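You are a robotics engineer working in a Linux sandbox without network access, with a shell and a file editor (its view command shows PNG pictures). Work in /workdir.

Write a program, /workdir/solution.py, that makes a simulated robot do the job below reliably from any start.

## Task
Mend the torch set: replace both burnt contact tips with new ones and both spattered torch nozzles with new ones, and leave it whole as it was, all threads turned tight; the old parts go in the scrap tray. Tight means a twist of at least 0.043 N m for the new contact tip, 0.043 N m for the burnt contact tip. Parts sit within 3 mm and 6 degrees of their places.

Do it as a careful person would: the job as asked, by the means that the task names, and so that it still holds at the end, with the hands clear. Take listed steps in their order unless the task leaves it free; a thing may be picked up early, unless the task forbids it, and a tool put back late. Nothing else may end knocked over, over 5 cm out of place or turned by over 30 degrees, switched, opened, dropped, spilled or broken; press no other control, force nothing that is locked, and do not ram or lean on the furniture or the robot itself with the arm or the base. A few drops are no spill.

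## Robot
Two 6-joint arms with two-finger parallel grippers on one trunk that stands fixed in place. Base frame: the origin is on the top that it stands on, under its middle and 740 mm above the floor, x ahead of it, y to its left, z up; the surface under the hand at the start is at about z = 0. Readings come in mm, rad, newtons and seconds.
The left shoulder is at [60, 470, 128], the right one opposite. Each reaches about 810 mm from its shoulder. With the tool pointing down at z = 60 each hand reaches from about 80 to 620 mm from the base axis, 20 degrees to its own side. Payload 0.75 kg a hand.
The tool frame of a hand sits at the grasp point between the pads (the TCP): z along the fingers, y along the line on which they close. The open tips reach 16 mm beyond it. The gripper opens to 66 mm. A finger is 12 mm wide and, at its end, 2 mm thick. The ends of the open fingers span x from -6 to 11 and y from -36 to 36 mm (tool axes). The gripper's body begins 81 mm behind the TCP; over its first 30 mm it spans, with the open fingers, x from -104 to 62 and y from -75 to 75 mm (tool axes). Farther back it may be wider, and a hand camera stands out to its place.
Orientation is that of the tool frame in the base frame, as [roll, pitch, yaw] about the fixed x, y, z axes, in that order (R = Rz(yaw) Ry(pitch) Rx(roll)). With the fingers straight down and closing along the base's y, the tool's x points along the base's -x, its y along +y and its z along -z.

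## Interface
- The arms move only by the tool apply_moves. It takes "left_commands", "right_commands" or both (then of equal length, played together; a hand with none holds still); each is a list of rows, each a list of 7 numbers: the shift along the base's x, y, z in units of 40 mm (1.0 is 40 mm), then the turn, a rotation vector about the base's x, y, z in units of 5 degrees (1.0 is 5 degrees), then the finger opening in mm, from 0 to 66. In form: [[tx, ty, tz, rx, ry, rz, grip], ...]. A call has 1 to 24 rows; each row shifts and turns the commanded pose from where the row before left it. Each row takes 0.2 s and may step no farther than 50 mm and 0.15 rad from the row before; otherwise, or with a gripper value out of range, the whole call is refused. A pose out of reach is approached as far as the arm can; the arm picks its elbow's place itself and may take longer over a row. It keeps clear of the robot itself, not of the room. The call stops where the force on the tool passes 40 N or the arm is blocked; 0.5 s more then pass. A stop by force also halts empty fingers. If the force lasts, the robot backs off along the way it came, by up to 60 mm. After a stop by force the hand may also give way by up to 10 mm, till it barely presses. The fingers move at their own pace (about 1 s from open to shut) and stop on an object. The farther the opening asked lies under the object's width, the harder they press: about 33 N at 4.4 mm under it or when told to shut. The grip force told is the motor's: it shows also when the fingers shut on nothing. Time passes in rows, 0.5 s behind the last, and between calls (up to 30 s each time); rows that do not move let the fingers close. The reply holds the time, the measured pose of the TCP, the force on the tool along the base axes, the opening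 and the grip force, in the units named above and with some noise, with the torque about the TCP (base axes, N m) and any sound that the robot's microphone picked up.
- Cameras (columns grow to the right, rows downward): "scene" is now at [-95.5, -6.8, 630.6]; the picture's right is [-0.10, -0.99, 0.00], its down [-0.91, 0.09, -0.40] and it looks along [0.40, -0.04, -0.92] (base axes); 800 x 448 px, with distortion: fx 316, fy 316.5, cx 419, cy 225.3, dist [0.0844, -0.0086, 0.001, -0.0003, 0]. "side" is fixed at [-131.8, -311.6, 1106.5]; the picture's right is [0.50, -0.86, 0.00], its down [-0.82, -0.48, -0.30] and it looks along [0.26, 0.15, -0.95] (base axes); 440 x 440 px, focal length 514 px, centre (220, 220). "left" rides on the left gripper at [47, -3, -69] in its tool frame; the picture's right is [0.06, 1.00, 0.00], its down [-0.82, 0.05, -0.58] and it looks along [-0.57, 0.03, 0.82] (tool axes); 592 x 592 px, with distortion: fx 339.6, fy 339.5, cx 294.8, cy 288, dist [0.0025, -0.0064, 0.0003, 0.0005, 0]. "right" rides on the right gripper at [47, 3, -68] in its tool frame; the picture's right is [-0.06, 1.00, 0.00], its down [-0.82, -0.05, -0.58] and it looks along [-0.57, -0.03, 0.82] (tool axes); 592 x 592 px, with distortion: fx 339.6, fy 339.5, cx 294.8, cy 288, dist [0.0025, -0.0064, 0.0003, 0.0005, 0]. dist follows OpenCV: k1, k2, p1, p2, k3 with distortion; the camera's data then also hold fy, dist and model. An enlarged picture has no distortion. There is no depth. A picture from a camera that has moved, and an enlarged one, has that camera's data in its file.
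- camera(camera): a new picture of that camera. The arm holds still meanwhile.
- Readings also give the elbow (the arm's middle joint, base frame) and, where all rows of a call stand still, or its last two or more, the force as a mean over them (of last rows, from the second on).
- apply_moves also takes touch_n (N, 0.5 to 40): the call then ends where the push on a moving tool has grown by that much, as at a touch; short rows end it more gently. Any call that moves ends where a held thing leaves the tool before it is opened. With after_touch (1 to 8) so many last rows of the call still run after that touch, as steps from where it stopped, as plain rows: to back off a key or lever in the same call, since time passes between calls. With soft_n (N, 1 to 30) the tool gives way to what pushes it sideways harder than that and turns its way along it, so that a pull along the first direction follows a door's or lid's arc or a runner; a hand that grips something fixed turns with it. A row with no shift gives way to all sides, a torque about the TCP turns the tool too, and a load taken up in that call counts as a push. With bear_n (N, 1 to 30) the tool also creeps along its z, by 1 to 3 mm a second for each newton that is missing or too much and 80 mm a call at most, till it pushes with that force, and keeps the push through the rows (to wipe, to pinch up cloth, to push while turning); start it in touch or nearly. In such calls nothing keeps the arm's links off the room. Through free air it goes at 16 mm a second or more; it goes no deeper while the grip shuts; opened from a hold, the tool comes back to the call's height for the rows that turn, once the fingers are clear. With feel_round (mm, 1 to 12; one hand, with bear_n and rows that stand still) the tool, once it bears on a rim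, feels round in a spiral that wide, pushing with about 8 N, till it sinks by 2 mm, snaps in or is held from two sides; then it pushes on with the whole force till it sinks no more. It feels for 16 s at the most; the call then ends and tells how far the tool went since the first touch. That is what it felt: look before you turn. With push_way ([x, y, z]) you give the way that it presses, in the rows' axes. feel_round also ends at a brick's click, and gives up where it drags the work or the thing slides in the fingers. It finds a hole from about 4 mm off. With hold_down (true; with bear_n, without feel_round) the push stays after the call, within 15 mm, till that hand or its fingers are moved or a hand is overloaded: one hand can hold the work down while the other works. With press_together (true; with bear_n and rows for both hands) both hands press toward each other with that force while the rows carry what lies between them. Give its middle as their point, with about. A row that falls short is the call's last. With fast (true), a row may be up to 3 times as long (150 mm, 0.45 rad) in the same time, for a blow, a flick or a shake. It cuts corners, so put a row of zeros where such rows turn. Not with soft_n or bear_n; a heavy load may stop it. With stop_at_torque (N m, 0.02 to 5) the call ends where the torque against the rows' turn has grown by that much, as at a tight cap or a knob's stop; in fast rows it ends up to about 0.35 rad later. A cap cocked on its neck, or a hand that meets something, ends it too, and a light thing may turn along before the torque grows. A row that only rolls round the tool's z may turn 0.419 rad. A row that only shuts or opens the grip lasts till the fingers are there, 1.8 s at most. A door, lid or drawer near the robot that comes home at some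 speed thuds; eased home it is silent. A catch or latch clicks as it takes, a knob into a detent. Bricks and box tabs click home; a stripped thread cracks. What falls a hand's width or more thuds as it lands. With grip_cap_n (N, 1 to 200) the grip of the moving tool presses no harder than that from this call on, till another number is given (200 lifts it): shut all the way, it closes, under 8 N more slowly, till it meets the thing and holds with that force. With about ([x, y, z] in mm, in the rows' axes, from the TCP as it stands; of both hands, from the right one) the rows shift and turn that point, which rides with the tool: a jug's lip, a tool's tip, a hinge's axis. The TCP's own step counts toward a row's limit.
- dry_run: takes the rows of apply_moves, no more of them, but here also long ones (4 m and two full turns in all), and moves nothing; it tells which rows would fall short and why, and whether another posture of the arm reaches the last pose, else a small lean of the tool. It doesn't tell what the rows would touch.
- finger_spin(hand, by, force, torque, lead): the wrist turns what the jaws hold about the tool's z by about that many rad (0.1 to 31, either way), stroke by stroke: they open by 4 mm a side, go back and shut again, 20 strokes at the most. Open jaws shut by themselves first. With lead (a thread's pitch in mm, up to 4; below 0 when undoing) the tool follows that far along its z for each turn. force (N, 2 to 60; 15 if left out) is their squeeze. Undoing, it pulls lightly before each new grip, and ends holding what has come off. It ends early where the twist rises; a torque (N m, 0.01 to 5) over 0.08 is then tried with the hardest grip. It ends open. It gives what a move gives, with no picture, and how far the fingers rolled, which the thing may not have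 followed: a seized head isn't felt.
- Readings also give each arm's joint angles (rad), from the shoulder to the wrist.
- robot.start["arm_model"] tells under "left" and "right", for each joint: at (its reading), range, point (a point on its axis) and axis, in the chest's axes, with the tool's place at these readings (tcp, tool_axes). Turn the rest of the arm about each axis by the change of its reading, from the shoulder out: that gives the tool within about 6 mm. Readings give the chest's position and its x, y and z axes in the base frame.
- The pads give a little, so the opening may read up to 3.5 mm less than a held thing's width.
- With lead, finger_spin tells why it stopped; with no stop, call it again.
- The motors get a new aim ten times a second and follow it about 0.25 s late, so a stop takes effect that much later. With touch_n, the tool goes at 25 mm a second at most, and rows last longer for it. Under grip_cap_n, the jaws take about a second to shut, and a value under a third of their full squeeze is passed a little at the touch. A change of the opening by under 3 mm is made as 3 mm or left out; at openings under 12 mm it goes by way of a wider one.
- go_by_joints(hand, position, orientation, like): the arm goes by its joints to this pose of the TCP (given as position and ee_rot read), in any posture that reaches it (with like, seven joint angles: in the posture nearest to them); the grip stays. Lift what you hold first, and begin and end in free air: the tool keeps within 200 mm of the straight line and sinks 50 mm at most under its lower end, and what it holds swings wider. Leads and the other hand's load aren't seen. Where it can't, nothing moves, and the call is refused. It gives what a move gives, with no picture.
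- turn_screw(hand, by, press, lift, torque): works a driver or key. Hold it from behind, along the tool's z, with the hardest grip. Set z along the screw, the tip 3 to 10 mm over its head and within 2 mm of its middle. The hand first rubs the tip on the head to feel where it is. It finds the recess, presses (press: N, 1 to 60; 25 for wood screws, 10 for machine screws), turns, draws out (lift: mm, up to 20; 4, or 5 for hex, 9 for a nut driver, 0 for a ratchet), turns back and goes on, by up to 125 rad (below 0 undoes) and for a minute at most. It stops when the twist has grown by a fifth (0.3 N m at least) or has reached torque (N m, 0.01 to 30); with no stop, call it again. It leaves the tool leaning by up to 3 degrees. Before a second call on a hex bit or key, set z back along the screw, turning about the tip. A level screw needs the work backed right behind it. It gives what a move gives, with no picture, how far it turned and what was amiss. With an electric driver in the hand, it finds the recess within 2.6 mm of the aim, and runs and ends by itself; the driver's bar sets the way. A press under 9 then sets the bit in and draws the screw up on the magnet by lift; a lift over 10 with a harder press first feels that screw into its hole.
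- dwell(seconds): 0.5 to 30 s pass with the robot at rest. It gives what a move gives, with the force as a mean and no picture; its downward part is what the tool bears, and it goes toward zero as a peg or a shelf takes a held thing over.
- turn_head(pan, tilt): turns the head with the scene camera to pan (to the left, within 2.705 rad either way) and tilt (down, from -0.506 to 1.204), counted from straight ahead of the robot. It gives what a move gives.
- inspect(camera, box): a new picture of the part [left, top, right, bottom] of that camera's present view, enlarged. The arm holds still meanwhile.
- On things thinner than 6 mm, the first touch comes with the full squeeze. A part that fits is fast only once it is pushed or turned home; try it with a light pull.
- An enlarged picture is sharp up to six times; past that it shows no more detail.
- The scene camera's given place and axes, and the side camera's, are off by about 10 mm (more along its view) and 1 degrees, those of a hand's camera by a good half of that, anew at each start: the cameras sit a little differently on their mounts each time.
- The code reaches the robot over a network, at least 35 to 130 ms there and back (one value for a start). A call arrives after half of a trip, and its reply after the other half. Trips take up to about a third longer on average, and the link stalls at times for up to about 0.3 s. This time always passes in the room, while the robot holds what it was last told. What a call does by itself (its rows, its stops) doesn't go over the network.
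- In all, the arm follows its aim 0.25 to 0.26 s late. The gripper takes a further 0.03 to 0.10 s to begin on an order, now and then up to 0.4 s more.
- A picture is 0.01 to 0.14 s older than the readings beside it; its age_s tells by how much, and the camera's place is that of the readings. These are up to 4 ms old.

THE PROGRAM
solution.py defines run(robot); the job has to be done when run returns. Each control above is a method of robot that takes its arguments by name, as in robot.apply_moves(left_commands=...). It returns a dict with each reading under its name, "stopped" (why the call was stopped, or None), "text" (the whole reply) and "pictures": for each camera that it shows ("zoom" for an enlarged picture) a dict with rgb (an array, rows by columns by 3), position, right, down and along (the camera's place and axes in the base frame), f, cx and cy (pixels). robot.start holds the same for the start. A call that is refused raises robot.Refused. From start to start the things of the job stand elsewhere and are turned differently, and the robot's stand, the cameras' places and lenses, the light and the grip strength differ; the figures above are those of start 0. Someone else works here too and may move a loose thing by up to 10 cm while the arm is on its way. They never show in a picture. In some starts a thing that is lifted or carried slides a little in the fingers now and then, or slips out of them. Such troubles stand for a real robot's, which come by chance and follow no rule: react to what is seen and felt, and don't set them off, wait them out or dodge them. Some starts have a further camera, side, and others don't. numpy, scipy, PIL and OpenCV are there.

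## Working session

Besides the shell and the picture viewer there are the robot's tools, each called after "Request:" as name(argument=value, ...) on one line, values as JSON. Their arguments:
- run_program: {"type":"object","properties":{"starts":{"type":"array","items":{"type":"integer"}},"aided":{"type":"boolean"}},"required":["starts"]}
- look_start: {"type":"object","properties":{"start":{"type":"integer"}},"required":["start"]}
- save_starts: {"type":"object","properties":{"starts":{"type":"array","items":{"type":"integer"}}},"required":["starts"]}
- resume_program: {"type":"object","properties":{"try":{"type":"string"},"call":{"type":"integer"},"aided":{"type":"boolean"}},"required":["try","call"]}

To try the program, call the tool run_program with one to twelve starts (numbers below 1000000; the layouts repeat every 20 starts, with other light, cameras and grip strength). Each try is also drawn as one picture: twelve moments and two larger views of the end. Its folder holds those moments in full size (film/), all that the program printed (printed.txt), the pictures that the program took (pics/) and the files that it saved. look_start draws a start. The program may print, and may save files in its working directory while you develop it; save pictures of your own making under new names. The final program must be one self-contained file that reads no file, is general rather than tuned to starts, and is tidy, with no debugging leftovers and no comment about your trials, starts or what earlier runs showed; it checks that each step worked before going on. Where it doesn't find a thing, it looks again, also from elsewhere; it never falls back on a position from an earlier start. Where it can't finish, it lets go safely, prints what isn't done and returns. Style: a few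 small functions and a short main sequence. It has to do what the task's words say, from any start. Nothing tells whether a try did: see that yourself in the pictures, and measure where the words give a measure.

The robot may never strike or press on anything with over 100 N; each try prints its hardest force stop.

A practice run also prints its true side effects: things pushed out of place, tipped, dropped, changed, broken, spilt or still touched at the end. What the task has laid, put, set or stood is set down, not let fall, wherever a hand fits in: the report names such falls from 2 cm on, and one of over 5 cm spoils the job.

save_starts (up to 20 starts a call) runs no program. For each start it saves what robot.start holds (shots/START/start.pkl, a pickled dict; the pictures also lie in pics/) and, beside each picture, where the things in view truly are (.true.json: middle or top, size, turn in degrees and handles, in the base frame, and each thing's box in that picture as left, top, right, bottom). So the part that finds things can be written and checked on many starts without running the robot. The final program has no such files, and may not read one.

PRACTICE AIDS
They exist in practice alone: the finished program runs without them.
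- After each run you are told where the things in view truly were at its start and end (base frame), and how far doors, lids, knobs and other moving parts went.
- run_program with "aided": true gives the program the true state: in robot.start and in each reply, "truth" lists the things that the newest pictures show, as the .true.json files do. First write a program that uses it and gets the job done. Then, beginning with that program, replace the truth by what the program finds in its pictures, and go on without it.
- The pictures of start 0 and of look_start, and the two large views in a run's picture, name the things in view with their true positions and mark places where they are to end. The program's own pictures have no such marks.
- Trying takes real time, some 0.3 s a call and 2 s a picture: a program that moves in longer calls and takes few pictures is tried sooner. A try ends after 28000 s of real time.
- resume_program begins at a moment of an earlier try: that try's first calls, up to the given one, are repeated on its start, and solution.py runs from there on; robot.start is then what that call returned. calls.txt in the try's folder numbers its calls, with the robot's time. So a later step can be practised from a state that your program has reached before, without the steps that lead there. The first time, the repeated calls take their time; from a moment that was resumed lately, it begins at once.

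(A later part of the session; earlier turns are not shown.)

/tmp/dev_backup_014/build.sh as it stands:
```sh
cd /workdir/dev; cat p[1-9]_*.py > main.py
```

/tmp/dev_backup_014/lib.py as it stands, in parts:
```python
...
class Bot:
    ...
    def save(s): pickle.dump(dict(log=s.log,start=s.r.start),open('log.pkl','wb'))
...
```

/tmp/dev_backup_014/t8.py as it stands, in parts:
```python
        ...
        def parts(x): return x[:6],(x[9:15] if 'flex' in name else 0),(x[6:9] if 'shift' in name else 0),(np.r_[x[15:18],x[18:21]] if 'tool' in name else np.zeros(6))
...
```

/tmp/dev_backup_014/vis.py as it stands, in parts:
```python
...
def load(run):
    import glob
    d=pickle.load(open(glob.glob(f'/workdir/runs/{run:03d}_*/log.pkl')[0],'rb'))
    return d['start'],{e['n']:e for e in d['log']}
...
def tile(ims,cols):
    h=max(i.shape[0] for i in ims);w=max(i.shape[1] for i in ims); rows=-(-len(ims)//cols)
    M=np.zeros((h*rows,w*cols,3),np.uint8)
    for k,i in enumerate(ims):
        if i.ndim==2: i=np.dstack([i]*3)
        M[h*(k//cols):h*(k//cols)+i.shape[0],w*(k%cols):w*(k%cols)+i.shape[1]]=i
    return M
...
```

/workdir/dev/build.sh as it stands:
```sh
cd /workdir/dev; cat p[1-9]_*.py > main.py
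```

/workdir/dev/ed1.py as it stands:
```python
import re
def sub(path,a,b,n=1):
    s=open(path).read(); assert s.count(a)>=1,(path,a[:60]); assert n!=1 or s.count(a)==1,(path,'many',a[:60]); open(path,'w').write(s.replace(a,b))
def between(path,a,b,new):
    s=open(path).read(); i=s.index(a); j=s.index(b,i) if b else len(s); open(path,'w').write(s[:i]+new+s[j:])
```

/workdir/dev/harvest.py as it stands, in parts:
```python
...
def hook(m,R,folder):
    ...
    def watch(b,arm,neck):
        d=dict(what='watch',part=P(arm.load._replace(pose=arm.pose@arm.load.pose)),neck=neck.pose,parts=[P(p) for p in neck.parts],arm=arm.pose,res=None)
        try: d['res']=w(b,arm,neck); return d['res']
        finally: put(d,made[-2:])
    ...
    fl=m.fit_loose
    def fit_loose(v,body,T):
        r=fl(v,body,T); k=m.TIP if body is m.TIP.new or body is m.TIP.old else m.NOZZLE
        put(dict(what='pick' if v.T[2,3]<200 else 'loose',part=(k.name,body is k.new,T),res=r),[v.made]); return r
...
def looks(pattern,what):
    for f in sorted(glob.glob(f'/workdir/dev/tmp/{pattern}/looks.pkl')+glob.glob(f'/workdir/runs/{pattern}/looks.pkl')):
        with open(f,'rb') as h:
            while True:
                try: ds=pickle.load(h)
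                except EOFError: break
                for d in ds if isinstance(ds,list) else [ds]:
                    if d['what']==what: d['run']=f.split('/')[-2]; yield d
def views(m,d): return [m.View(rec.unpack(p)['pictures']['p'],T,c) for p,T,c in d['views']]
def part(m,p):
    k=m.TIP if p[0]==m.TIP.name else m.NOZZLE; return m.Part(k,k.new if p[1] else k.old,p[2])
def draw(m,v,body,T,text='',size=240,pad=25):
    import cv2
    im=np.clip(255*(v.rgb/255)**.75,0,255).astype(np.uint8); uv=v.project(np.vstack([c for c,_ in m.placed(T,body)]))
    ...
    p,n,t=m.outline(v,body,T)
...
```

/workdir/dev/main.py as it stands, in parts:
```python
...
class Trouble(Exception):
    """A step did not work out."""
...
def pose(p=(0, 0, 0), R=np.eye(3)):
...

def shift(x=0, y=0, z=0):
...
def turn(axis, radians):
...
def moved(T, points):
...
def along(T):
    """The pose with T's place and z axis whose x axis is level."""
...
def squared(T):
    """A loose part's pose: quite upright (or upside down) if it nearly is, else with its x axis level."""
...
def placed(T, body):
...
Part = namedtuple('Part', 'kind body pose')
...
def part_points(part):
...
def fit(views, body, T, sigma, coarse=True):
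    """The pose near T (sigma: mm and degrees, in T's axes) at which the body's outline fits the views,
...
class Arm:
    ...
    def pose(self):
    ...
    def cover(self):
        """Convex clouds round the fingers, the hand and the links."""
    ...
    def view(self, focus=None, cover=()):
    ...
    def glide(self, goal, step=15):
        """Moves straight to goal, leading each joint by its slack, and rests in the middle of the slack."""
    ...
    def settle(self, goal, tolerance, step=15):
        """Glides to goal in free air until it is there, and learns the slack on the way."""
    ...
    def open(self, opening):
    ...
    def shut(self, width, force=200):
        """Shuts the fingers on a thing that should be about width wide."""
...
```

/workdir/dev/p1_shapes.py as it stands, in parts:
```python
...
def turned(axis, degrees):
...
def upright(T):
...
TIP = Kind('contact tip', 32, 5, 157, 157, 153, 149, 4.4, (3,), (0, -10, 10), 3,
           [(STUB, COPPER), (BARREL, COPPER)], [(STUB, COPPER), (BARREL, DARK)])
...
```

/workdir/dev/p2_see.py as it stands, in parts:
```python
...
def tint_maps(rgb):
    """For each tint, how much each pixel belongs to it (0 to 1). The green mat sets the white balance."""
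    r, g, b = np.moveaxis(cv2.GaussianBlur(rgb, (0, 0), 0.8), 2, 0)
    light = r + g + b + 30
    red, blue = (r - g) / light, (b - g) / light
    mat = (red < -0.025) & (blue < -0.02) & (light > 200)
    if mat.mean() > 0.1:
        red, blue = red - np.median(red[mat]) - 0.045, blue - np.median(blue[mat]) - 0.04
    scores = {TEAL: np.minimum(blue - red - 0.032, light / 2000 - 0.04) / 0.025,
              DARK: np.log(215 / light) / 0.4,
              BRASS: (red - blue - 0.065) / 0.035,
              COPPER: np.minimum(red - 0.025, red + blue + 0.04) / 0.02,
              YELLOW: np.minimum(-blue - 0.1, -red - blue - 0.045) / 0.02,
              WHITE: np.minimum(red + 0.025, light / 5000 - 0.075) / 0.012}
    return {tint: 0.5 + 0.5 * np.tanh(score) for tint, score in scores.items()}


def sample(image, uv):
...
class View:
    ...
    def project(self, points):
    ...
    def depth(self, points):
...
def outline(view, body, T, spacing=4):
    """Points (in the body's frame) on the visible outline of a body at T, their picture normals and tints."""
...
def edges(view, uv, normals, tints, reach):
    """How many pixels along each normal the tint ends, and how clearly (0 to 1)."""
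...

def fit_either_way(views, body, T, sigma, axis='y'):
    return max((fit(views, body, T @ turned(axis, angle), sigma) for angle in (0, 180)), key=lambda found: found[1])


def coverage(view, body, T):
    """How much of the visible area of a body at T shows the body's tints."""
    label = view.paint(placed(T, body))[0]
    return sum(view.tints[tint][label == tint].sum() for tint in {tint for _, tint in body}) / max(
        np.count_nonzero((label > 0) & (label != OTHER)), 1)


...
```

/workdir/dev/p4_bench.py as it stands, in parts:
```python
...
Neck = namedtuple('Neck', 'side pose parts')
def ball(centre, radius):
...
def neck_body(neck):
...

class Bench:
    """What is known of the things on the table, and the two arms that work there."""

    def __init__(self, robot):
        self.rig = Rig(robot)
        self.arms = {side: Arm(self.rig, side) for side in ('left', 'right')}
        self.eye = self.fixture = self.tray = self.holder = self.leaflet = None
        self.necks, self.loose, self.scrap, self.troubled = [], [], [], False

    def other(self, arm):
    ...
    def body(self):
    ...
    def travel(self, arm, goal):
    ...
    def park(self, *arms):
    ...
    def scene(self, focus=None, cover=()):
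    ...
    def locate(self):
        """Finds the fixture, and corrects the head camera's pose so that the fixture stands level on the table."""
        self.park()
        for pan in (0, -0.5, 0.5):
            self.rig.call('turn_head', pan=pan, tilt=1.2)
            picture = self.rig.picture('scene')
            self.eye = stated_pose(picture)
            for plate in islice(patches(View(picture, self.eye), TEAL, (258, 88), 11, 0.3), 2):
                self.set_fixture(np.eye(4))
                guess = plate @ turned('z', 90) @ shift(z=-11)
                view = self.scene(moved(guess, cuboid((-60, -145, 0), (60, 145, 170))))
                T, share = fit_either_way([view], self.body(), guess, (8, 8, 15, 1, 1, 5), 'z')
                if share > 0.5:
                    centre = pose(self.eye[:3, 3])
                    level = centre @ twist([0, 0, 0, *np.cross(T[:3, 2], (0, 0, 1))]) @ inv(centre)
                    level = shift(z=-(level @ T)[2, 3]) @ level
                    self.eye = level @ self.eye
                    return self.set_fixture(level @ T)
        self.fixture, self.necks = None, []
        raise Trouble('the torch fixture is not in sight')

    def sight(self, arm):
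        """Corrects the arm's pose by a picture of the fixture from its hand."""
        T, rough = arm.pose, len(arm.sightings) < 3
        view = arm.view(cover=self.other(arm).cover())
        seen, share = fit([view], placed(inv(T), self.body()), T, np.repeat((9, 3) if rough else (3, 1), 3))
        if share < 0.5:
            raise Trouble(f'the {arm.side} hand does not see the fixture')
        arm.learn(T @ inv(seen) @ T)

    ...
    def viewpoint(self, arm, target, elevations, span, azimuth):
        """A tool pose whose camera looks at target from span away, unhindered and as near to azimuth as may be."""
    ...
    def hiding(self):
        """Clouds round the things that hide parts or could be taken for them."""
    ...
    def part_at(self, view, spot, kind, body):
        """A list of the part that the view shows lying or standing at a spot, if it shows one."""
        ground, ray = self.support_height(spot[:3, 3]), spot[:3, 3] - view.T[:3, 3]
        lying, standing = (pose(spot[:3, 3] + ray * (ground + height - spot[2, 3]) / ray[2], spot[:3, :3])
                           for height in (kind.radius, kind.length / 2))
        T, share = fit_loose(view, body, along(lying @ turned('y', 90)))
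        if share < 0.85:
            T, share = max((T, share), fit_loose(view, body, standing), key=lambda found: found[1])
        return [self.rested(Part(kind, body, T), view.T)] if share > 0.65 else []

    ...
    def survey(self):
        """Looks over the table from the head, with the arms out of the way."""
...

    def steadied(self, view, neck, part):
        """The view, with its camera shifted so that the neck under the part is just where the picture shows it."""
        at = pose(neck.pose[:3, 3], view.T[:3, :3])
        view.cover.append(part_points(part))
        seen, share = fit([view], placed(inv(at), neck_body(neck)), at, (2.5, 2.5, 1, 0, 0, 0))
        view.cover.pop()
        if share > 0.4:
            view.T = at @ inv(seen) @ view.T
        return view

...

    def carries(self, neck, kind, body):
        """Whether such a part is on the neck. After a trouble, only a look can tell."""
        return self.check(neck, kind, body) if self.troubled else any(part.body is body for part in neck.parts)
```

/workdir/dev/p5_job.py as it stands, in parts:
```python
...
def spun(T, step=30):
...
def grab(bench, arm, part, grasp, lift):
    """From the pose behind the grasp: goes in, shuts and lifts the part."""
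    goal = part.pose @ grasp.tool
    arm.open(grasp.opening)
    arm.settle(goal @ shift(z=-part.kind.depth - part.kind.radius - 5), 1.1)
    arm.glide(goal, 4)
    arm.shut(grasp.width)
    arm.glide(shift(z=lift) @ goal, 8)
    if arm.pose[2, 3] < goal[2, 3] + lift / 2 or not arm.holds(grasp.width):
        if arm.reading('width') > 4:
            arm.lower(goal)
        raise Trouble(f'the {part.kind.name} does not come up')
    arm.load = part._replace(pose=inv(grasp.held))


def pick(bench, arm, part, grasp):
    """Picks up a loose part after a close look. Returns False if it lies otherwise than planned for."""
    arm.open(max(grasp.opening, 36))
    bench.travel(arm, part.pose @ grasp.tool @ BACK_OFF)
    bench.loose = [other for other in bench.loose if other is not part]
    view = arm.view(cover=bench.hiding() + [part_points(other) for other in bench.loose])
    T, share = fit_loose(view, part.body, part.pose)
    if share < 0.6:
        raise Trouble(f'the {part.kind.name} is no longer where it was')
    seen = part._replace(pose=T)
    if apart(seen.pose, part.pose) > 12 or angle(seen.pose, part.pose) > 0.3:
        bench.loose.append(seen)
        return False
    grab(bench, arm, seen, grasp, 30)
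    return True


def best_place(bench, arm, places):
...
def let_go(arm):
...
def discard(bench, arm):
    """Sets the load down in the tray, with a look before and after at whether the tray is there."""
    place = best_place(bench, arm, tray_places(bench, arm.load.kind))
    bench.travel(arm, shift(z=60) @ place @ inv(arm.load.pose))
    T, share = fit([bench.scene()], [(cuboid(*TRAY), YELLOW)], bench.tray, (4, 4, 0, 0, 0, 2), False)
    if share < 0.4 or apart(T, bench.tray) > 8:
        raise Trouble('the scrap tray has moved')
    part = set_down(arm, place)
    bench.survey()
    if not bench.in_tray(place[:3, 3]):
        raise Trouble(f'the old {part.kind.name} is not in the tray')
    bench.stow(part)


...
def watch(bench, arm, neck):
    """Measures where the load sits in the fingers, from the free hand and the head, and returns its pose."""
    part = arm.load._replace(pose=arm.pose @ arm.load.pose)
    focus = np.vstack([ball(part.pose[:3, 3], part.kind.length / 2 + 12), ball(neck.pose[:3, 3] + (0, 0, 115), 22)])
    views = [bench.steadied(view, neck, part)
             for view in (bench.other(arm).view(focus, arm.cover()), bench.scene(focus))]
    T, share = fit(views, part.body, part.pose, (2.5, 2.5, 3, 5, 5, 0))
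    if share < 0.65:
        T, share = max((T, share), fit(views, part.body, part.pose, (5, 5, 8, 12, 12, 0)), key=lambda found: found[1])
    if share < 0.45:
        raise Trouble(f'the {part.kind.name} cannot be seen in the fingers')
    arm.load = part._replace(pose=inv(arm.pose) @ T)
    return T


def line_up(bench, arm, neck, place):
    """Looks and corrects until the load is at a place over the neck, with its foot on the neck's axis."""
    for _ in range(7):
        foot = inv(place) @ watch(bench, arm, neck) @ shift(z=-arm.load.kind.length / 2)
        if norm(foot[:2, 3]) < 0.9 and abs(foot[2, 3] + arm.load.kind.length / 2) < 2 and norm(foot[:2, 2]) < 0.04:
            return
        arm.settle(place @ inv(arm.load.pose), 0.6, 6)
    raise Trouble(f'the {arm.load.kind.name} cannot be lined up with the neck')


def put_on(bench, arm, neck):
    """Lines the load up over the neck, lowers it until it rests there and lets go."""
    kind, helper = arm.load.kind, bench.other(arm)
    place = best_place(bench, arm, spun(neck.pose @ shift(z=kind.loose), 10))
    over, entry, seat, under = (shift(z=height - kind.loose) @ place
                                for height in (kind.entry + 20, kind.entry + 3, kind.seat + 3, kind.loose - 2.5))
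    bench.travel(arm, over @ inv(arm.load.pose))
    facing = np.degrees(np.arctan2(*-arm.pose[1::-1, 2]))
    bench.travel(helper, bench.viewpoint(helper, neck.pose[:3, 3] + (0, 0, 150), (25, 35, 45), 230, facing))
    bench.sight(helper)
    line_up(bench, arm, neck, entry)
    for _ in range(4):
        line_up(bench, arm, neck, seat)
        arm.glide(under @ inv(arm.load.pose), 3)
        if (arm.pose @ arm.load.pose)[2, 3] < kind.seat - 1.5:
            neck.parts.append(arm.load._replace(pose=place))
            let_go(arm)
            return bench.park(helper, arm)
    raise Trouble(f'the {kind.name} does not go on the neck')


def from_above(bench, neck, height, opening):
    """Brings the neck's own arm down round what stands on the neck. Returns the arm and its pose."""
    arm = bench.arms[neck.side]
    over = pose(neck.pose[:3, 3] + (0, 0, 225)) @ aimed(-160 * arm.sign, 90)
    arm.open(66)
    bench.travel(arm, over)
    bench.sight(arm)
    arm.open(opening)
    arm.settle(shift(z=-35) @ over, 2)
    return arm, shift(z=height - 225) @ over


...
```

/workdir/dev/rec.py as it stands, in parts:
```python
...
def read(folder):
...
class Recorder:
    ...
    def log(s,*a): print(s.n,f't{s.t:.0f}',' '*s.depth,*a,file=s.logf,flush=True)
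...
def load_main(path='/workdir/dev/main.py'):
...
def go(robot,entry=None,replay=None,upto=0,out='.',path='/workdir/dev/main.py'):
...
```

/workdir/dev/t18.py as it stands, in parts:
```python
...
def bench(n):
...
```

View /workdir/dev/m.png

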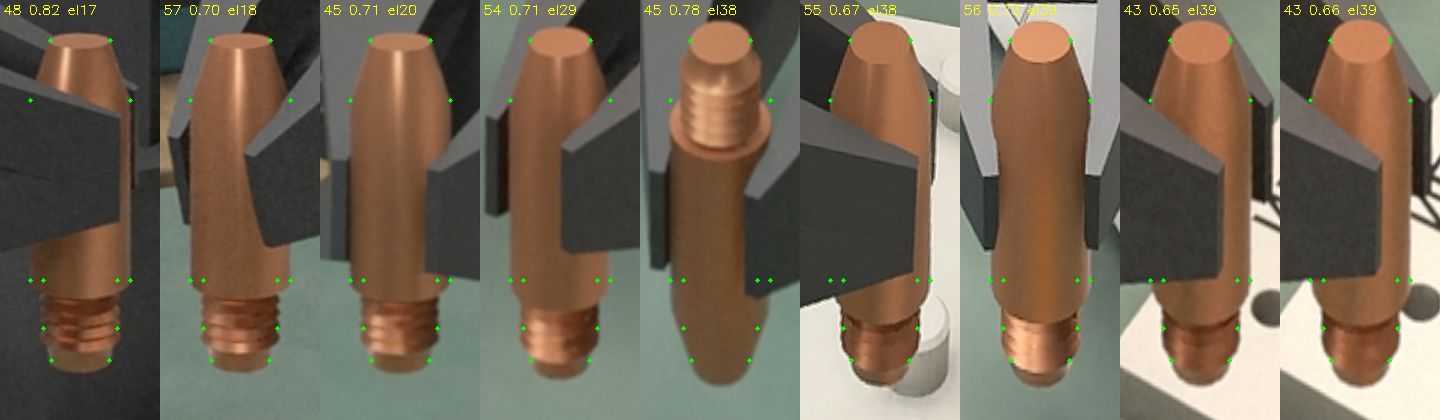

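```bash
cd /workdir/dev; export OMP_NUM_THREADS=1; cat > t33.py <<'E'
from harvest import *; import vis,cv2
m,_=rec.load_main(); acc={'watch':[],'pick':[]}
def res(v,body,T,out):
    pts,nr,ti=m.outline(v,body,T,2); W=m.moved(T,pts); miss,st=m.edges(v,v.project(W),nr,ti,3)
    ax=v.project(m.moved(T,np.array([[0,0,0],[0,0,5.]]))); ax=(ax[1]-ax[0])/np.linalg.norm(ax[1]-ax[0])
    out+= [np.c_[pts[:,2],miss*v.depth(W)/v.f[0],nr@ax][st>.3]]
for d in looks('017*','watch'):
    p=part(m,d['part'])
    if p.kind is m.TIP and p.pose[2,3]>170:
        V=views(m,d); T,s=m.fit(V,p.body,p.pose,(2.5,2.5,3,5,5,0))
        if s>.65: res(V[0],p.body,T,acc['watch'])
for d in looks('017*','pick'):
    p=part(m,d['part'])
    if p.kind is m.TIP:
        v,=views(m,d); T,s=m.fit([v],p.body,p.pose,(5,2.5,6,5,8,0))
        if s>.9: res(v,p.body,T,acc['pick'])
for k,a in acc.items():
    a=np.vstack(a); print(k)
    print(' '.join(f'{z}:{np.median(b):.2f}' for z in range(-16,17) if len(b:=a[(abs(a[:,0]-z)<.5)&(abs(a[:,2])<.5),1])>5))
    print('ends',np.median(a[(a[:,2]>.9),1]).round(2),np.median(a[(a[:,2]<-.9)&(a[:,0]<-15),1]).round(2),np.median(a[(a[:,2]<-.6)&(abs(a[:,0]+8)<.5),1]).round(2))
E
python t33.py
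```

```text
watch
-16:-0.03 -15:0.04 -14:0.32 -13:0.27 -12:0.17 -11:0.25 -10:0.23 -9:0.24 -8:-0.03 -7:-0.01 -6:-0.01 -5:-0.02 -4:-0.01 -3:0.00 -2:0.01 -1:0.03 0:0.12 1:0.09 2:0.05 3:0.04 4:0.04 5:0.05 6:0.03 7:0.04 8:0.05 9:0.05 10:0.01 11:0.04 12:0.04 13:0.04 14:0.03 15:0.01 16:0.03
ends 0.01 0.01 0.09
pick
-16:-0.17 -15:-0.04 -14:0.20 -13:0.09 -12:-0.00 -11:0.01 -10:-0.00 -9:0.29 -8:-0.07 -7:-0.08 -6:-0.08 -5:-0.10 -4:-0.08 -3:-0.08 -2:-0.07 -1:-0.07 0:-0.09 1:-0.08 2:-0.08 3:-0.08 4:-0.06 5:-0.07 6:-0.07 7:-0.07 8:-0.07 9:-0.08 10:-0.09 11:-0.03 12:-0.03 13:-0.03 14:-0.04 15:-0.04 16:-0.09
ends 0.1 0.0 0.07
```

```bash
cd /workdir/dev; export OMP_NUM_THREADS=1; sed -i 's/^STUB = .*/STUB = lathe((2.9, -16), (3.85, -13.8), (3.85, -8))/' p1_shapes.py; sh build.sh; cat > t34.py <<'E'
from harvest import *; import vis,cv2
from scipy.ndimage import gaussian_filter1d as g1
m,_=rec.load_main()
def soft(v,body,T):
    pts,nr,ti=m.outline(v,body,T,2); W=m.moved(T,pts); miss,st=m.edges(v,v.project(W),nr,ti,3)
    return np.mean((st>.3)*np.exp(-(miss*v.depth(W)/v.f[0]/.35)**2))
def ripple(v,T):
    ray=v.T[:3,3]-T[:3,3]; side=np.cross(T[:3,2],ray); side/=np.linalg.norm(side); up=np.cross(side,T[:3,2]); out=[]
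    for sg in(-1,1):
        z,a=np.meshgrid(sg*np.arange(6.5,14,.15),np.radians([-35,-18,0,18,35]))
        P=T[:3,3]+z[...,None]*T[:3,2]+4*(np.sin(a)[...,None]*side+np.cos(a)[...,None]*up)
        L=np.log(m.sample(v.rgb,v.project(P)).sum(-1)+30); out.append(np.abs(g1(L,1.5,axis=1,order=2)).mean())
    return np.log(out[0]/out[1])
for what in('pick','loose'):
    rows=[]
    for d in looks('017*',what):
        p=part(m,d['part'])
        if p.kind is not m.TIP or p.body is not m.TIP.new or m.upright(p.pose) or d['res'][1]<.6: continue
        tr=[t for t in d['truth'] or [] if t['name']=='new contact tip' and np.hypot(*(np.array(t['centre'][:2])-p.pose[:2,3]))<30]
        if not tr: continue
        if what=='loose' and (d['n']%3): continue
        v,=views(m,d); r=[m.fit([v],p.body,p.pose@m.turned('y',a),(5,2.5,6,5,8,0)) for a in(0,180)]
        az=np.degrees(np.arctan2(r[0][0][1,2],r[0][0][0,2]))
        rows.append([int(d['run'][-2:]),d['n'],(az-tr[0]['yaw']+180)%360-180,r[0][1]-r[1][1],soft(v,p.body,r[0][0])-soft(v,p.body,r[1][0]),ripple(v,r[0][0])])
    rows=np.array(rows); pickle.dump(rows,open(f'tmp/flip_{what}.pkl','wb'))
    np.set_printoptions(precision=2,linewidth=200); print(what,len(rows)); print(rows[::max(1,len(rows)//14)])
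E
python t34.py
```

```text
pick 51
[[  43.    292.    179.99    0.17    0.16    2.56]
 [  43.    510.    -90.55    0.15    0.17    2.62]
 [  44.    279.     90.2     0.14    0.14    1.6 ]
 [  45.    298.    179.77    0.13    0.15    0.99]
 [  45.    484.     88.77    0.13    0.09    2.18]
 [  48.    374.   -178.47    0.2     0.18    0.96]
 [  49.    292.    178.87    0.11    0.15    2.46]
 [  50.    287.     -1.3     0.11    0.2     2.25]
 [  50.    505.    179.48    0.15    0.23    1.74]
 [  55.    290.    179.97    0.16    0.16    2.15]
 [  55.    511.    -89.45    0.14    0.16    2.22]
 [  56.    297.     -1.16    0.14    0.22    2.49]
 [  56.    515.     89.07    0.1     0.1     1.19]
 [  57.    411.    -90.13    0.14    0.14    2.1 ]
 [  58.    368.      0.39    0.06    0.04    1.4 ]
 [  58.    571.    -90.03    0.1     0.15    1.54]
 [  59.    460.    -90.38    0.1     0.16    2.2 ]]
loose 84
[[  43.     90.     -0.69   -0.18   -0.19   -2.3 ]
 [  43.    423.      0.1     0.12    0.05    1.92]
 [  43.    639.      0.14    0.12    0.06    1.73]
 [  45.     12.     -2.91   -0.14   -0.15   -2.01]
 [  48.    195.    179.86    0.15    0.13    2.25]
 [  49.    384.     -1.41    0.02    0.09    1.69]
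 [  50.    372.     88.95    0.1     0.13    2.26]
 [  54.    285.   -179.8     0.16    0.17    2.84]
 [  55.    279.    178.4     0.13    0.18    2.34]
 [  55.    570.    -89.29    0.18    0.19    2.38]
 [  56.    285.    179.48   -0.13   -0.15   -2.57]
 [  57.    198.      0.18    0.18    0.21    1.94]
 [  58.    483.     89.25   -0.22   -0.2    -2.52]
 [  59.    231.     88.7     0.09    0.04    3.11]]
```

```bash
cd /workdir/dev; python -c "
import pickle,numpy as np
np.set_printoptions(precision=2,suppress=True,linewidth=200)
for w in('pick','loose'):
    r=pickle.load(open(f'tmp/flip_{w}.pkl','rb')); print(w); print(r[(r[:,3]*r[:,5]<=0)|(abs(r[:,5])<1)])
"
```

```text
pick
[[  45.    292.     -1.92    0.      0.1     2.12]
 [  45.    298.    179.77    0.13    0.15    0.99]
 [  45.    398.     -1.45   -0.06    0.06    2.01]
 [  45.    404.    179.82    0.08   -0.08   -2.07]
 [  48.    374.   -178.47    0.2     0.18    0.96]
 [  50.    411.    -91.15   -0.02   -0.02    0.37]]
loose
[]
```

```bash
cd /workdir/dev; export OMP_NUM_THREADS=1; cat > e.py <<'E'
from ed1 import *
p='p2_see.py'
between(p,"def fit_either_way(","def coverage(",'''def ripple(view, T):
    """The logarithm of how much more a tip at T is rippled where its thread should be than at its nose."""
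    x, y, _ = (inv(T) @ view.T)[:3, 3]
    strips = np.stack(np.meshgrid(3.5, (-2, 0, 2), np.r_[-14:-6.5:50j, 6.5:14:50j]), -1).reshape(6, 50, 3)
    light = np.log(sample(view.rgb, view.project(moved(T @ turn('z', np.arctan2(y, x)), strips))).sum(-1) + 30)
    thread, nose = abs(gaussian_filter1d(light, 1.5, order=2)).reshape(3, 2, 50).mean((0, 2)) + 1e-6
    return np.log(thread / nose)


def fit_loose(view, part):
    """The pose of a lying or standing part near the given one, either way round, and its share."""
    sigma = (5, 5, 2, 2, 2, 0) if upright(part.pose) else (5, 2.5, 6, 5, 8, 0)
    fits = [fit([view], part.body, part.pose @ turned('y', degrees), sigma) for degrees in (0, 180)]
    scores = [share + (0.05 * ripple(view, T) if part.kind is TIP else 0) for T, share in fits]
    T, share = fits[int(scores[1] > scores[0] + 0.02)]
    return squared(T), share


''')
sub(p,"np.minimum(red - 0.025, red + blue + 0.04) / 0.02","np.minimum(red - 0.05, red + blue + 0.04) / 0.02")
p='p4_bench.py'
between(p,"def fit_loose(","class Bench:","")
sub(p,"T, share = fit_either_way([view], self.body(), guess, (8, 8, 15, 1, 1, 5), 'z')","T, share = clearest(fit([view], self.body(), guess @ turned('z', degrees), (8, 8, 15, 1, 1, 5))\n                                    for degrees in (0, 180))")
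sub(p,"fit_loose(view, body, along(lying @ turned('y', 90)))","fit_loose(view, Part(kind, body, along(lying @ turned('y', 90))))")
sub(p,"max((T, share), fit_loose(view, body, standing), key=lambda found: found[1])","clearest([(T, share), fit_loose(view, Part(kind, body, standing))])")
sub('p2_see.py',"def ripple(","def clearest(fits):\n    return max(fits, key=lambda found: found[1])\n\n\ndef ripple(")
p='p5_job.py'
sub(p,"fit_loose(view, part.body, part.pose)","fit_loose(view, part)")
sub(p,"view = arm.view(cover=bench.hiding() + [part_points(other) for other in bench.loose])","others = bench.hiding() + [part_points(other) for other in bench.loose]\n    view = arm.view(ball(part.pose[:3, 3], part.kind.length / 2 + 16), others)")
sub(p,"max((T, share), fit(views, part.body, part.pose, (5, 5, 8, 12, 12, 0)), key=lambda found: found[1])","clearest([(T, share), fit(views, part.body, part.pose, (5, 5, 8, 12, 12, 0))])")
between(p,"def line_up(","def from_above(",'''def line_up(bench, arm, neck, place):
    """Moves and looks by turns until the load is seen at a place over the neck."""
    for _ in range(6):
        arm.settle(place @ inv(arm.load.pose), 0.8, 10)
        T = inv(place) @ watch(bench, arm, neck)
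        if norm(T[:3, 3]) < 1.5 and norm(T[:2, 2]) < 0.04:
            return
    raise Trouble(f'the {arm.load.kind.name} cannot be lined up with the neck')


def put_on(bench, arm, neck):
    """Lines the load up over the neck, lowers it until it rests there and lets go."""
    kind, helper = arm.load.kind, bench.other(arm)
    place = best_place(bench, arm, spun(neck.pose @ shift(z=kind.loose), 10))
    over, entry, seat, under = (shift(z=height - kind.loose) @ place
                                for height in (kind.entry + 17, kind.entry + 3, kind.seat + 3, kind.loose - 2.5))
    bench.travel(arm, shift(z=10) @ over @ inv(arm.load.pose))
    facing = np.degrees(np.arctan2(*-arm.pose[1::-1, 2]))
    bench.travel(helper, bench.viewpoint(helper, neck.pose[:3, 3] + (0, 0, 160), (25, 35, 45), 230, facing))
    bench.sight(helper)
    for _ in range(4):
        line_up(bench, arm, neck, over)
        for stage in (entry, seat):
            arm.settle(stage @ inv(arm.load.pose), 0.6, 6)
        arm.glide(under @ inv(arm.load.pose), 3)
        if (arm.pose @ arm.load.pose)[2, 3] < kind.seat - 1.5:
            neck.parts.append(arm.load._replace(pose=place))
            let_go(arm)
            return bench.park(helper, arm)
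    raise Trouble(f'the {kind.name} does not go on the neck')


''')
sub('harvest.py',"""    def fit_loose(v,body,T):
        r=fl(v,body,T);""","""    def fit_loose(v,*a):
        r=fl(v,*a); body,T=a if len(a)==2 else a[0][1:];""")
E
python e.py; sh build.sh; cat > t35.py <<'E'
from harvest import *; import vis,cv2
m,_=rec.load_main(); out=[]
for d in looks(sys.argv[1],'watch'):
    p=part(m,d['part'])
    if p.kind is m.TIP and p.pose[2,3]>168:
        V=views(m,d); neck=m.Neck('',d['neck'],[]); V=[m.Bench.steadied(None,v,neck,p) for v in V]
        T,s=m.fit(V,p.body,p.pose,(2.5,2.5,3,5,5,0)); out.append((s,[draw(m,v,p.body,T,f"{d['run'][-2:]} {d['n']} {s:.2f}",230,40) for v in V]))
out.sort(key=lambda a:a[0]); print(np.round([s for s,_ in out],2).tolist()); vis.save(vis.tile(sum([i for _,i in out[:12:2]],[]),6))
E
python t35.py '017*'
```

```text
[0.72, 0.73, 0.73, 0.73, 0.73, 0.78, 0.81, 0.83, 0.83, 0.83, 0.84, 0.84, 0.85, 0.85, 0.86, 0.86, 0.87, 0.87, 0.88, 0.88, 0.89, 0.89, 0.89, 0.89, 0.9, 0.91, 0.92, 0.92, 0.93, 0.94, 0.94, 0.94, 0.95, 0.95, 0.95, 0.96, 0.96, 0.96, 0.97, 0.98]
```

View /workdir/dev/m.png

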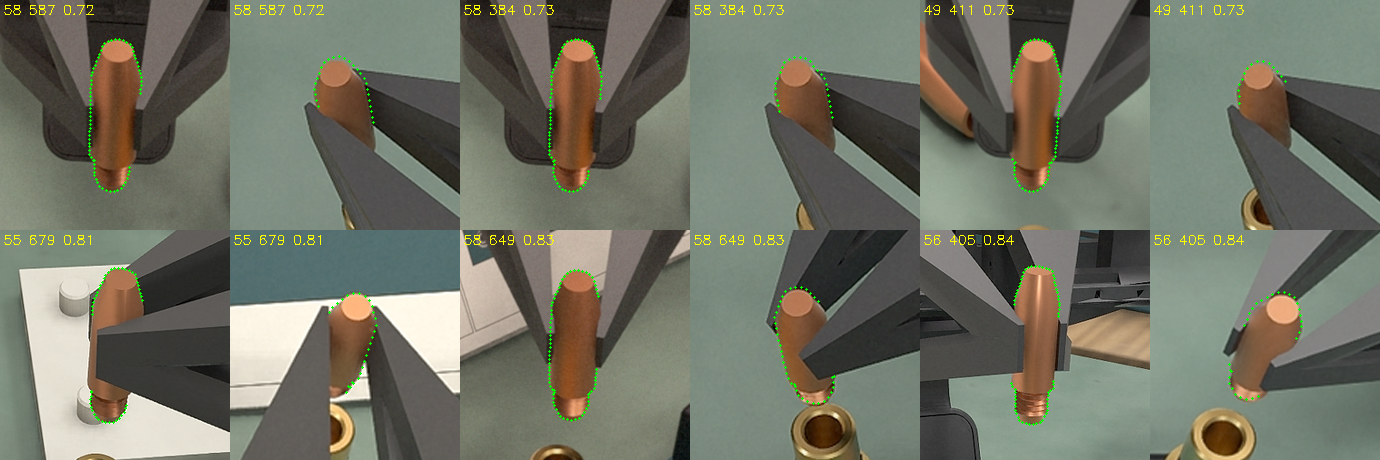

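```bash
cd /workdir/runs; for s in 49 50 57 59; do echo "== $s"; n=$(grep -n "STOP.*left the tool" 017_start$s/log.txt | head -1 | cut -d: -f1); sed -n "1,${n}p" 017_start$s/log.txt | grep -vE " fit |learn" | tail -9 | sed 's/  */ /g; s/dq \[[^]]*\]//' | cut -c1-125; done
```

```text
== 49
463 t695 > free_hands 
464 t697 > lay_aside 
464 t697 > travel right [ 234.9 -222. 52.3] z [ 0.4 0. -0.9] q [ 1.2 -0. 2.3 -0.5 0.8 1.5]
465 t699 STOP stopped in row 5 (right hand): the arm was blocked; the commanded pose is now the measured one
466 t700 TROUBLE glide the right arm stopped in row 5 (right hand): the arm was blocked
466 t700 > free_hands 
467 t701 > lay_aside 
467 t701 > travel right [ 234.9 -222. 52.3] z [ 0.4 0. -0.9] q [ 1.2 -0. 2.3 -0.5 0.8 1.5]
468 t703 STOP stopped in row 7 (right hand): the held thing left the tool; the commanded pose is now the measured one
== 50
380 t546 glide r [ 326.1 -340. 30.9] miss [ 0.5 -1.4 1.1] 0.3  F [0.5, 0.4, -0.1]
381 t548 glide r [ 326.1 -340. 30.9] miss [ 0.2 -0.4 0.1] 0.1  F [0.1, -1.0, -1.0]
382 t550 glide r [ 326.5 -340. 16.5] miss [ 0.9 -0.3 1. ] 0.2  F [-2.5, -0.1, 7.5]
383 t551 shut w 8.7 f 32.8 p [ 327.7 -339.7 17.6]
384 t553 glide r [ 326.5 -340. 46.5] miss [-0.6 -0.7 1.4] 0.6  F [0.1, 0.5, 0.1]
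384 t553 > put_on 
384 t553 > travel right [191.4 -46.7 183.3] z [ 0.9 0.3 -0. ] q [ 1.7 0.3 2. -1.7 1.5 2.3]
385 t556 glide r [ 325.9 -340.8 212.7] miss [-0.6 -2.4 2.4] 0.2  F [-1.0, -0.4, -1.6]
386 t558 STOP stopped in row 10 (right hand): the held thing left the tool; the commanded pose is now the measured one
== 57
382 t589 glide r [ 41.5 -198.9 29.4] miss [-1.1 0. -0.1] 0.2  F [-0.8, -0.5, -0.9]
383 t590 glide r [ 41.5 -198.9 29.4] miss [-0.8 0.2 0.1] 0.1  F [0.1, -0.3, -0.7]
384 t592 glide r [ 39. -198.9 15.2] miss [0.6 0.1 3.9] 0.2  F [1.5, -4.6, 15.3]
385 t593 shut w 8.6 f 33.3 p [ 40.5 -197.7 18.9]
386 t595 glide r [ 39. -198.9 45.2] miss [ 0.2 -0.3 -0.2] 0.2  F [0.1, 0.3, -0.1]
386 t595 > put_on 
386 t595 > travel right [137.7 14.8 176.7] z [0.6 0.8 0. ] q [ 1.7 0.2 2.2 -2.2 1.1 -0.5]
387 t598 glide r [ 39.2 -199.3 214. ] miss [ 0.4 -1.2 -0.5] 0.4  F [-0.2, -0.4, -0.1]
388 t600 STOP stopped in row 9 (right hand): the held thing left the tool; the commanded pose is now the measured one
== 59
429 t670 glide r [ 188.7 -266.7 28.9] miss [1.2 2.5 1. ] 0.4  F [0.3, 1.4, 0.0]
430 t671 glide r [ 188.7 -266.7 28.9] miss [ 0. -0.9 -0.7] 0.2  F [0.5, 1.1, 1.0]
431 t672 glide r [ 188.7 -266.7 28.9] miss [ 0.4 0.4 -0.3] 0.3  F [0.6, 1.0, 0.2]
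432 t674 glide r [ 188.6 -266.7 14.5] miss [-0.8 -0.4 1. ] 0.2  F [0.1, -1.9, -1.7]
433 t676 shut w 8.6 f 33.0 p [ 188.1 -266.9 15.6]
434 t678 glide r [ 188.6 -266.7 44.5] miss [ 0.1 -0.3 -0.9] 0.2  F [-0.5, 0.4, -1.4]
434 t678 > put_on 
434 t678 > travel right [ 131.9 -136.2 183.3] z [ 1. -0. 0.] q [ 1.9 0.3 2. -1.4 1.8 2.3]
435 t680 STOP stopped in row 10 (right hand): the held thing left the tool; the commanded pose is now the measured one
```

```bash
cd /workdir/dev; cat > t36.py <<'E'
import rec,numpy as np
for run,n in(('017_start50',386),('017_start57',388),('017_start59',435),('016_start23',None)):
    R=rec.read('/workdir/runs/'+run)
    n=n or [k for k,(a,b,r) in enumerate(R) if 'left the tool' in (r.get('stopped') or '')][0]
    a,b,r=R[n]; rows=np.array(b['right_commands']); 
    print(run,n,len(rows),'rows; from',R[n-1][2].get('right_position'),'to',r['right_position'],'w',R[n-1][2].get('right_width'),r['right_width'],[l[:110] for l in r['text'].split('\n') if 'hear' in l or 'sound' in l or 'thud' in l])
    print('  grabs before:',[ (k,round(x[2]['time'])) for k,x in enumerate(R[:n]) if x[1].get('grip_cap_n')==200 and 'right_commands' in x[1]][-3:],r['time'])
    for k in range(n+1,n+40):
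        t=[x for x in R[k][2].get('truth') or [] if x['name']=='new contact tip']
        if R[k][0]=='camera' and t: print('  ',[(x['centre'],x.get('tilt')) for x in t]); break
E
python t36.py; cd ../runs; n=$(grep -n "was blocked" 017_start49/log.txt | head -1 | cut -d: -f1); sed -n "1,${n}p" 017_start49/log.txt | grep -E "watch|glide" | tail -5 | sed 's/  */ /g; s/dq \[[^]]*\]//' | cut -c1-125; grep -B4 -A3 "STOP.*force" 017_start57/log.txt | grep -v " fit " | sed 's/  */ /g; s/dq \[[^]]*\]//' | cut -c1-145;  grep -B2 "does not see the fix" 017_start59/log.txt | sed 's/  */ /g; s/dq \[[^]]*\]//' | cut -c1-145
```

```text
017_start50 386 18 rows; from [322.7, -338.5, 213.5] to [334.8, -239.1, 206.8] w 8.7 0.0 ['heard: thud']
  grabs before: [(159, 230), (292, 437), (383, 551)] 558.1
   [([378.0, -291.0, 5.0], 90), ([315.0, -75.0, 5.0], 90)]
017_start57 388 23 rows; from [38.0, -212.0, 214.0] to [164.2, -159.0, 208.7] w 8.6 0.0 ['heard: thud']
  grabs before: [(150, 221), (284, 434), (385, 593)] 600.1
   [([147.0, -135.0, 149.0], 0), ([139.0, -249.0, 5.0], 90)]
017_start59 435 10 rows; from [193.3, -264.0, 44.2] to [194.6, -266.6, 212.1] w 8.6 0.0 ['heard: thud']
  grabs before: [(257, 410), (266, 426), (433, 676)] 680.2
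   [([180.0, -271.0, 5.0], 90), ([165.0, -197.0, 5.0], 90)]
016_start23 375 24 rows; from [72.2, -139.3, 212.3] to [91.2, -111.6, 232.8] w 8.6 0.0 ['heard: thud']
  grabs before: [(261, 412), (316, 504), (372, 596)] 604.7
   [([293.0, -127.0, 5.0], 90), ([74.0, 1.0, 5.0], 90)]
459 t689 glide r [188.9 37.8 165.1] miss [ 0.1 -0.4 -6.1] 0.7  F [2.3, 1.4, -9.9]
460 t691 glide r [188.9 37.8 165.1] miss [ 0.3 -0.4 -6. ] 0.7  F [3.2, 5.2, -11.6]
461 t692 glide r [188.9 37.8 165.1] miss [ 0.2 -0.4 -6. ] 0.7  F [2.8, 0.9, -12.4]
462 t694 glide r [188.9 37.8 165.1] miss [ 0.3 -0.3 -5.9] 0.8  F [-1.1, -6.5, -11.2]
463 t695 glide r [188.9 37.8 165.1] miss [ 0.2 -0.4 -5.8] 0.9  F [1.4, 2.3, -12.8]
411 t625 > grab 
413 t628 glide r [ 141.6 -240.3 30.9] miss [ 0.4 -0.3 -0. ] 0.3  F [0.3, -2.6, 4.7]
414 t630 glide r [ 140. -236.8 17. ] miss [1.3 0.5 4.6] 0.9  F [-0.3, -11.1, 20.6]
415 t631 STOP stopped in row 1 (right hand): the force on the tool passed its limit at 49 N (the readings are from after the stop); the commanded
416 t632 TROUBLE shut the right hand shut to 34.6 mm instead of 32
416 t632 > free_hands 
419 t637 glide r [ 143.9 -247.4 64.4] miss [ 0.5 -0.5 0.4] 0.3  F [-0.2, -0.4, 0.0]
166 t264 glide l [ 143.8 -108. 202. ] miss [-0.2 -0.9 0.2] 0.1  F [-0.5, -1.7, 0.5]
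167 t264 fit 0.42 [-0.1 0.4 -0.6 -0.5 -0.2 -0.8] at [ 144.1 -108.7 202.8]
167 t264 TROUBLE scrap the left hand does not see the fixture
--
219 t355 glide l [ 143.8 -108. 202. ] miss [0.5 0.3 2.1] 0.5  F [0.1, 0.5, -0.2]
220 t355 fit 0.44 [-0.4 0. 0. -0.4 0. -0.1] at [ 144.3 -108. 204.4]
220 t355 TROUBLE scrap the left hand does not see the fixture
```

```bash
cd /workdir/dev; export OMP_NUM_THREADS=1; cat > e.py <<'E'
from ed1 import *
p='p4_bench.py'
between(p,"    def steadied(","    def carries(",'''    def face(self, neck):
        """A close view of the neck from the head, whose pose is corrected to suit it."""
        self.park()
        view = steadied(self.scene(ball(neck.pose[:3, 3] + (0, 0, 135), 55)), neck)
        self.eye = view.T
        return view

    def check(self, neck, kind, body):
        """Looks from the head whether such a part is the uppermost on the neck, and notes how high it stands."""
        neck.parts[:] = [part for part in neck.parts if part.kind is not kind]
        self.park()
        view = self.scene(ball(neck.pose[:3, 3] + (0, 0, kind.home), 55))
        T, share = fit([view], body[-1:], neck.pose @ shift(z=kind.home + 2), (0.4, 0.4, 6, 1, 1, 0))
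        there = share + coverage(view, body[-1:], T) > 0.9
        if there:
            neck.parts.append(Part(kind, body, neck.pose @ shift(z=T[2, 3])))
        return there

''')
sub(p,'''    def face(self, neck):
        """A close view of the neck from the head, whose pose is corrected to suit it."""
        self.park()
        view = steadied(self.scene(ball(neck.pose[:3, 3] + (0, 0, 135), 55)), neck)
        self.eye = view.T
        return view
''','''    def face(self, neck):
        """Corrects the head camera's pose by a close look at the neck."""
        self.eye = steadied(self.scene(ball(neck.pose[:3, 3] + (0, 0, 125), 40)), neck).T
''')
sub(p,'''class Bench:''','''def steadied(view, neck):
    """The view, with its camera shifted so that the neck is just where the picture shows it."""
    at = pose(neck.pose[:3, 3], view.T[:3, :3])
    seen, share = fit([view], placed(inv(at), neck_body(neck)), at, (2.5, 2.5, 1, 0, 0, 0))
    if share > 0.4:
        view.T = at @ inv(seen) @ view.T
    return view


class Bench:''')
sub(p,"        if share < 0.5:\n            raise Trouble(f'the {arm.side} hand does not see the fixture')","        if share < (0.5 if rough else 0.3):\n            raise Trouble(f'the {arm.side} hand does not see the fixture')")
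p='p5_job.py'
sub(p,'''    views = [bench.steadied(view, neck, part)
             for view in (bench.other(arm).view(focus, arm.cover()), bench.scene(focus))]
''','''    views = [steadied(bench.other(arm).view(focus, arm.cover()), neck), bench.scene(focus)]
''')
sub(p,'''        bench.survey()
        places = spun''','''        bench.survey()
        bench.face(neck)
        places = spun''')
sub(p,'''    arm.shut(grasp.width)
''','''    if arm.pose[2, 3] > goal[2, 3] + 2:
        arm.glide(shift(z=0.5) @ arm.pose)
    arm.shut(grasp.width)
''')
E
python e.py; sh build.sh; cat > t37.py <<'E'
from harvest import *; import vis,cv2
m,_=rec.load_main(); ims=[]; sh=[]
for d in looks('016*','check'):
    tr=[t['name'] for t in d['truth'] if 'centre' in t and np.hypot(*(np.array(t['centre'][:2])-d['neck'][:2,3]))<25 and t['centre'][2]>120 and ('tip' in t['name'] or 'nozzle' in t['name'])]
    if tr in([],['new contact tip']):
        v,=views(m,d); neck=m.Neck('',d['neck'],[m.Part(m.TIP,m.TIP.new,d['neck']@m.shift(z=149))] if tr else [])
        at=m.pose(neck.pose[:3,3],v.T[:3,:3]); body=m.placed(m.inv(at),m.neck_body(neck)); T,s=m.fit([v],body,at,(2.5,2.5,1,0,0,0))
        sh.append(s); ims.append(draw(m,v,body,T,f"{d['run'][-2:]} {s:.2f} {(m.inv(at)@T)[:2,3]}",230,10))
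print(np.round(sh,2).tolist()); vis.save(vis.tile(ims[::2][:12],6))
E
python t37.py
```

```text
[0.74, 0.77, 0.77, 0.77, 0.7, 0.71, 0.71, 0.67, 0.69, 0.67, 0.79, 0.79, 0.76, 0.69, 0.7, 0.7, 0.67, 0.71, 0.73, 0.7, 0.84, 0.82, 0.83, 0.84, 0.86]
```

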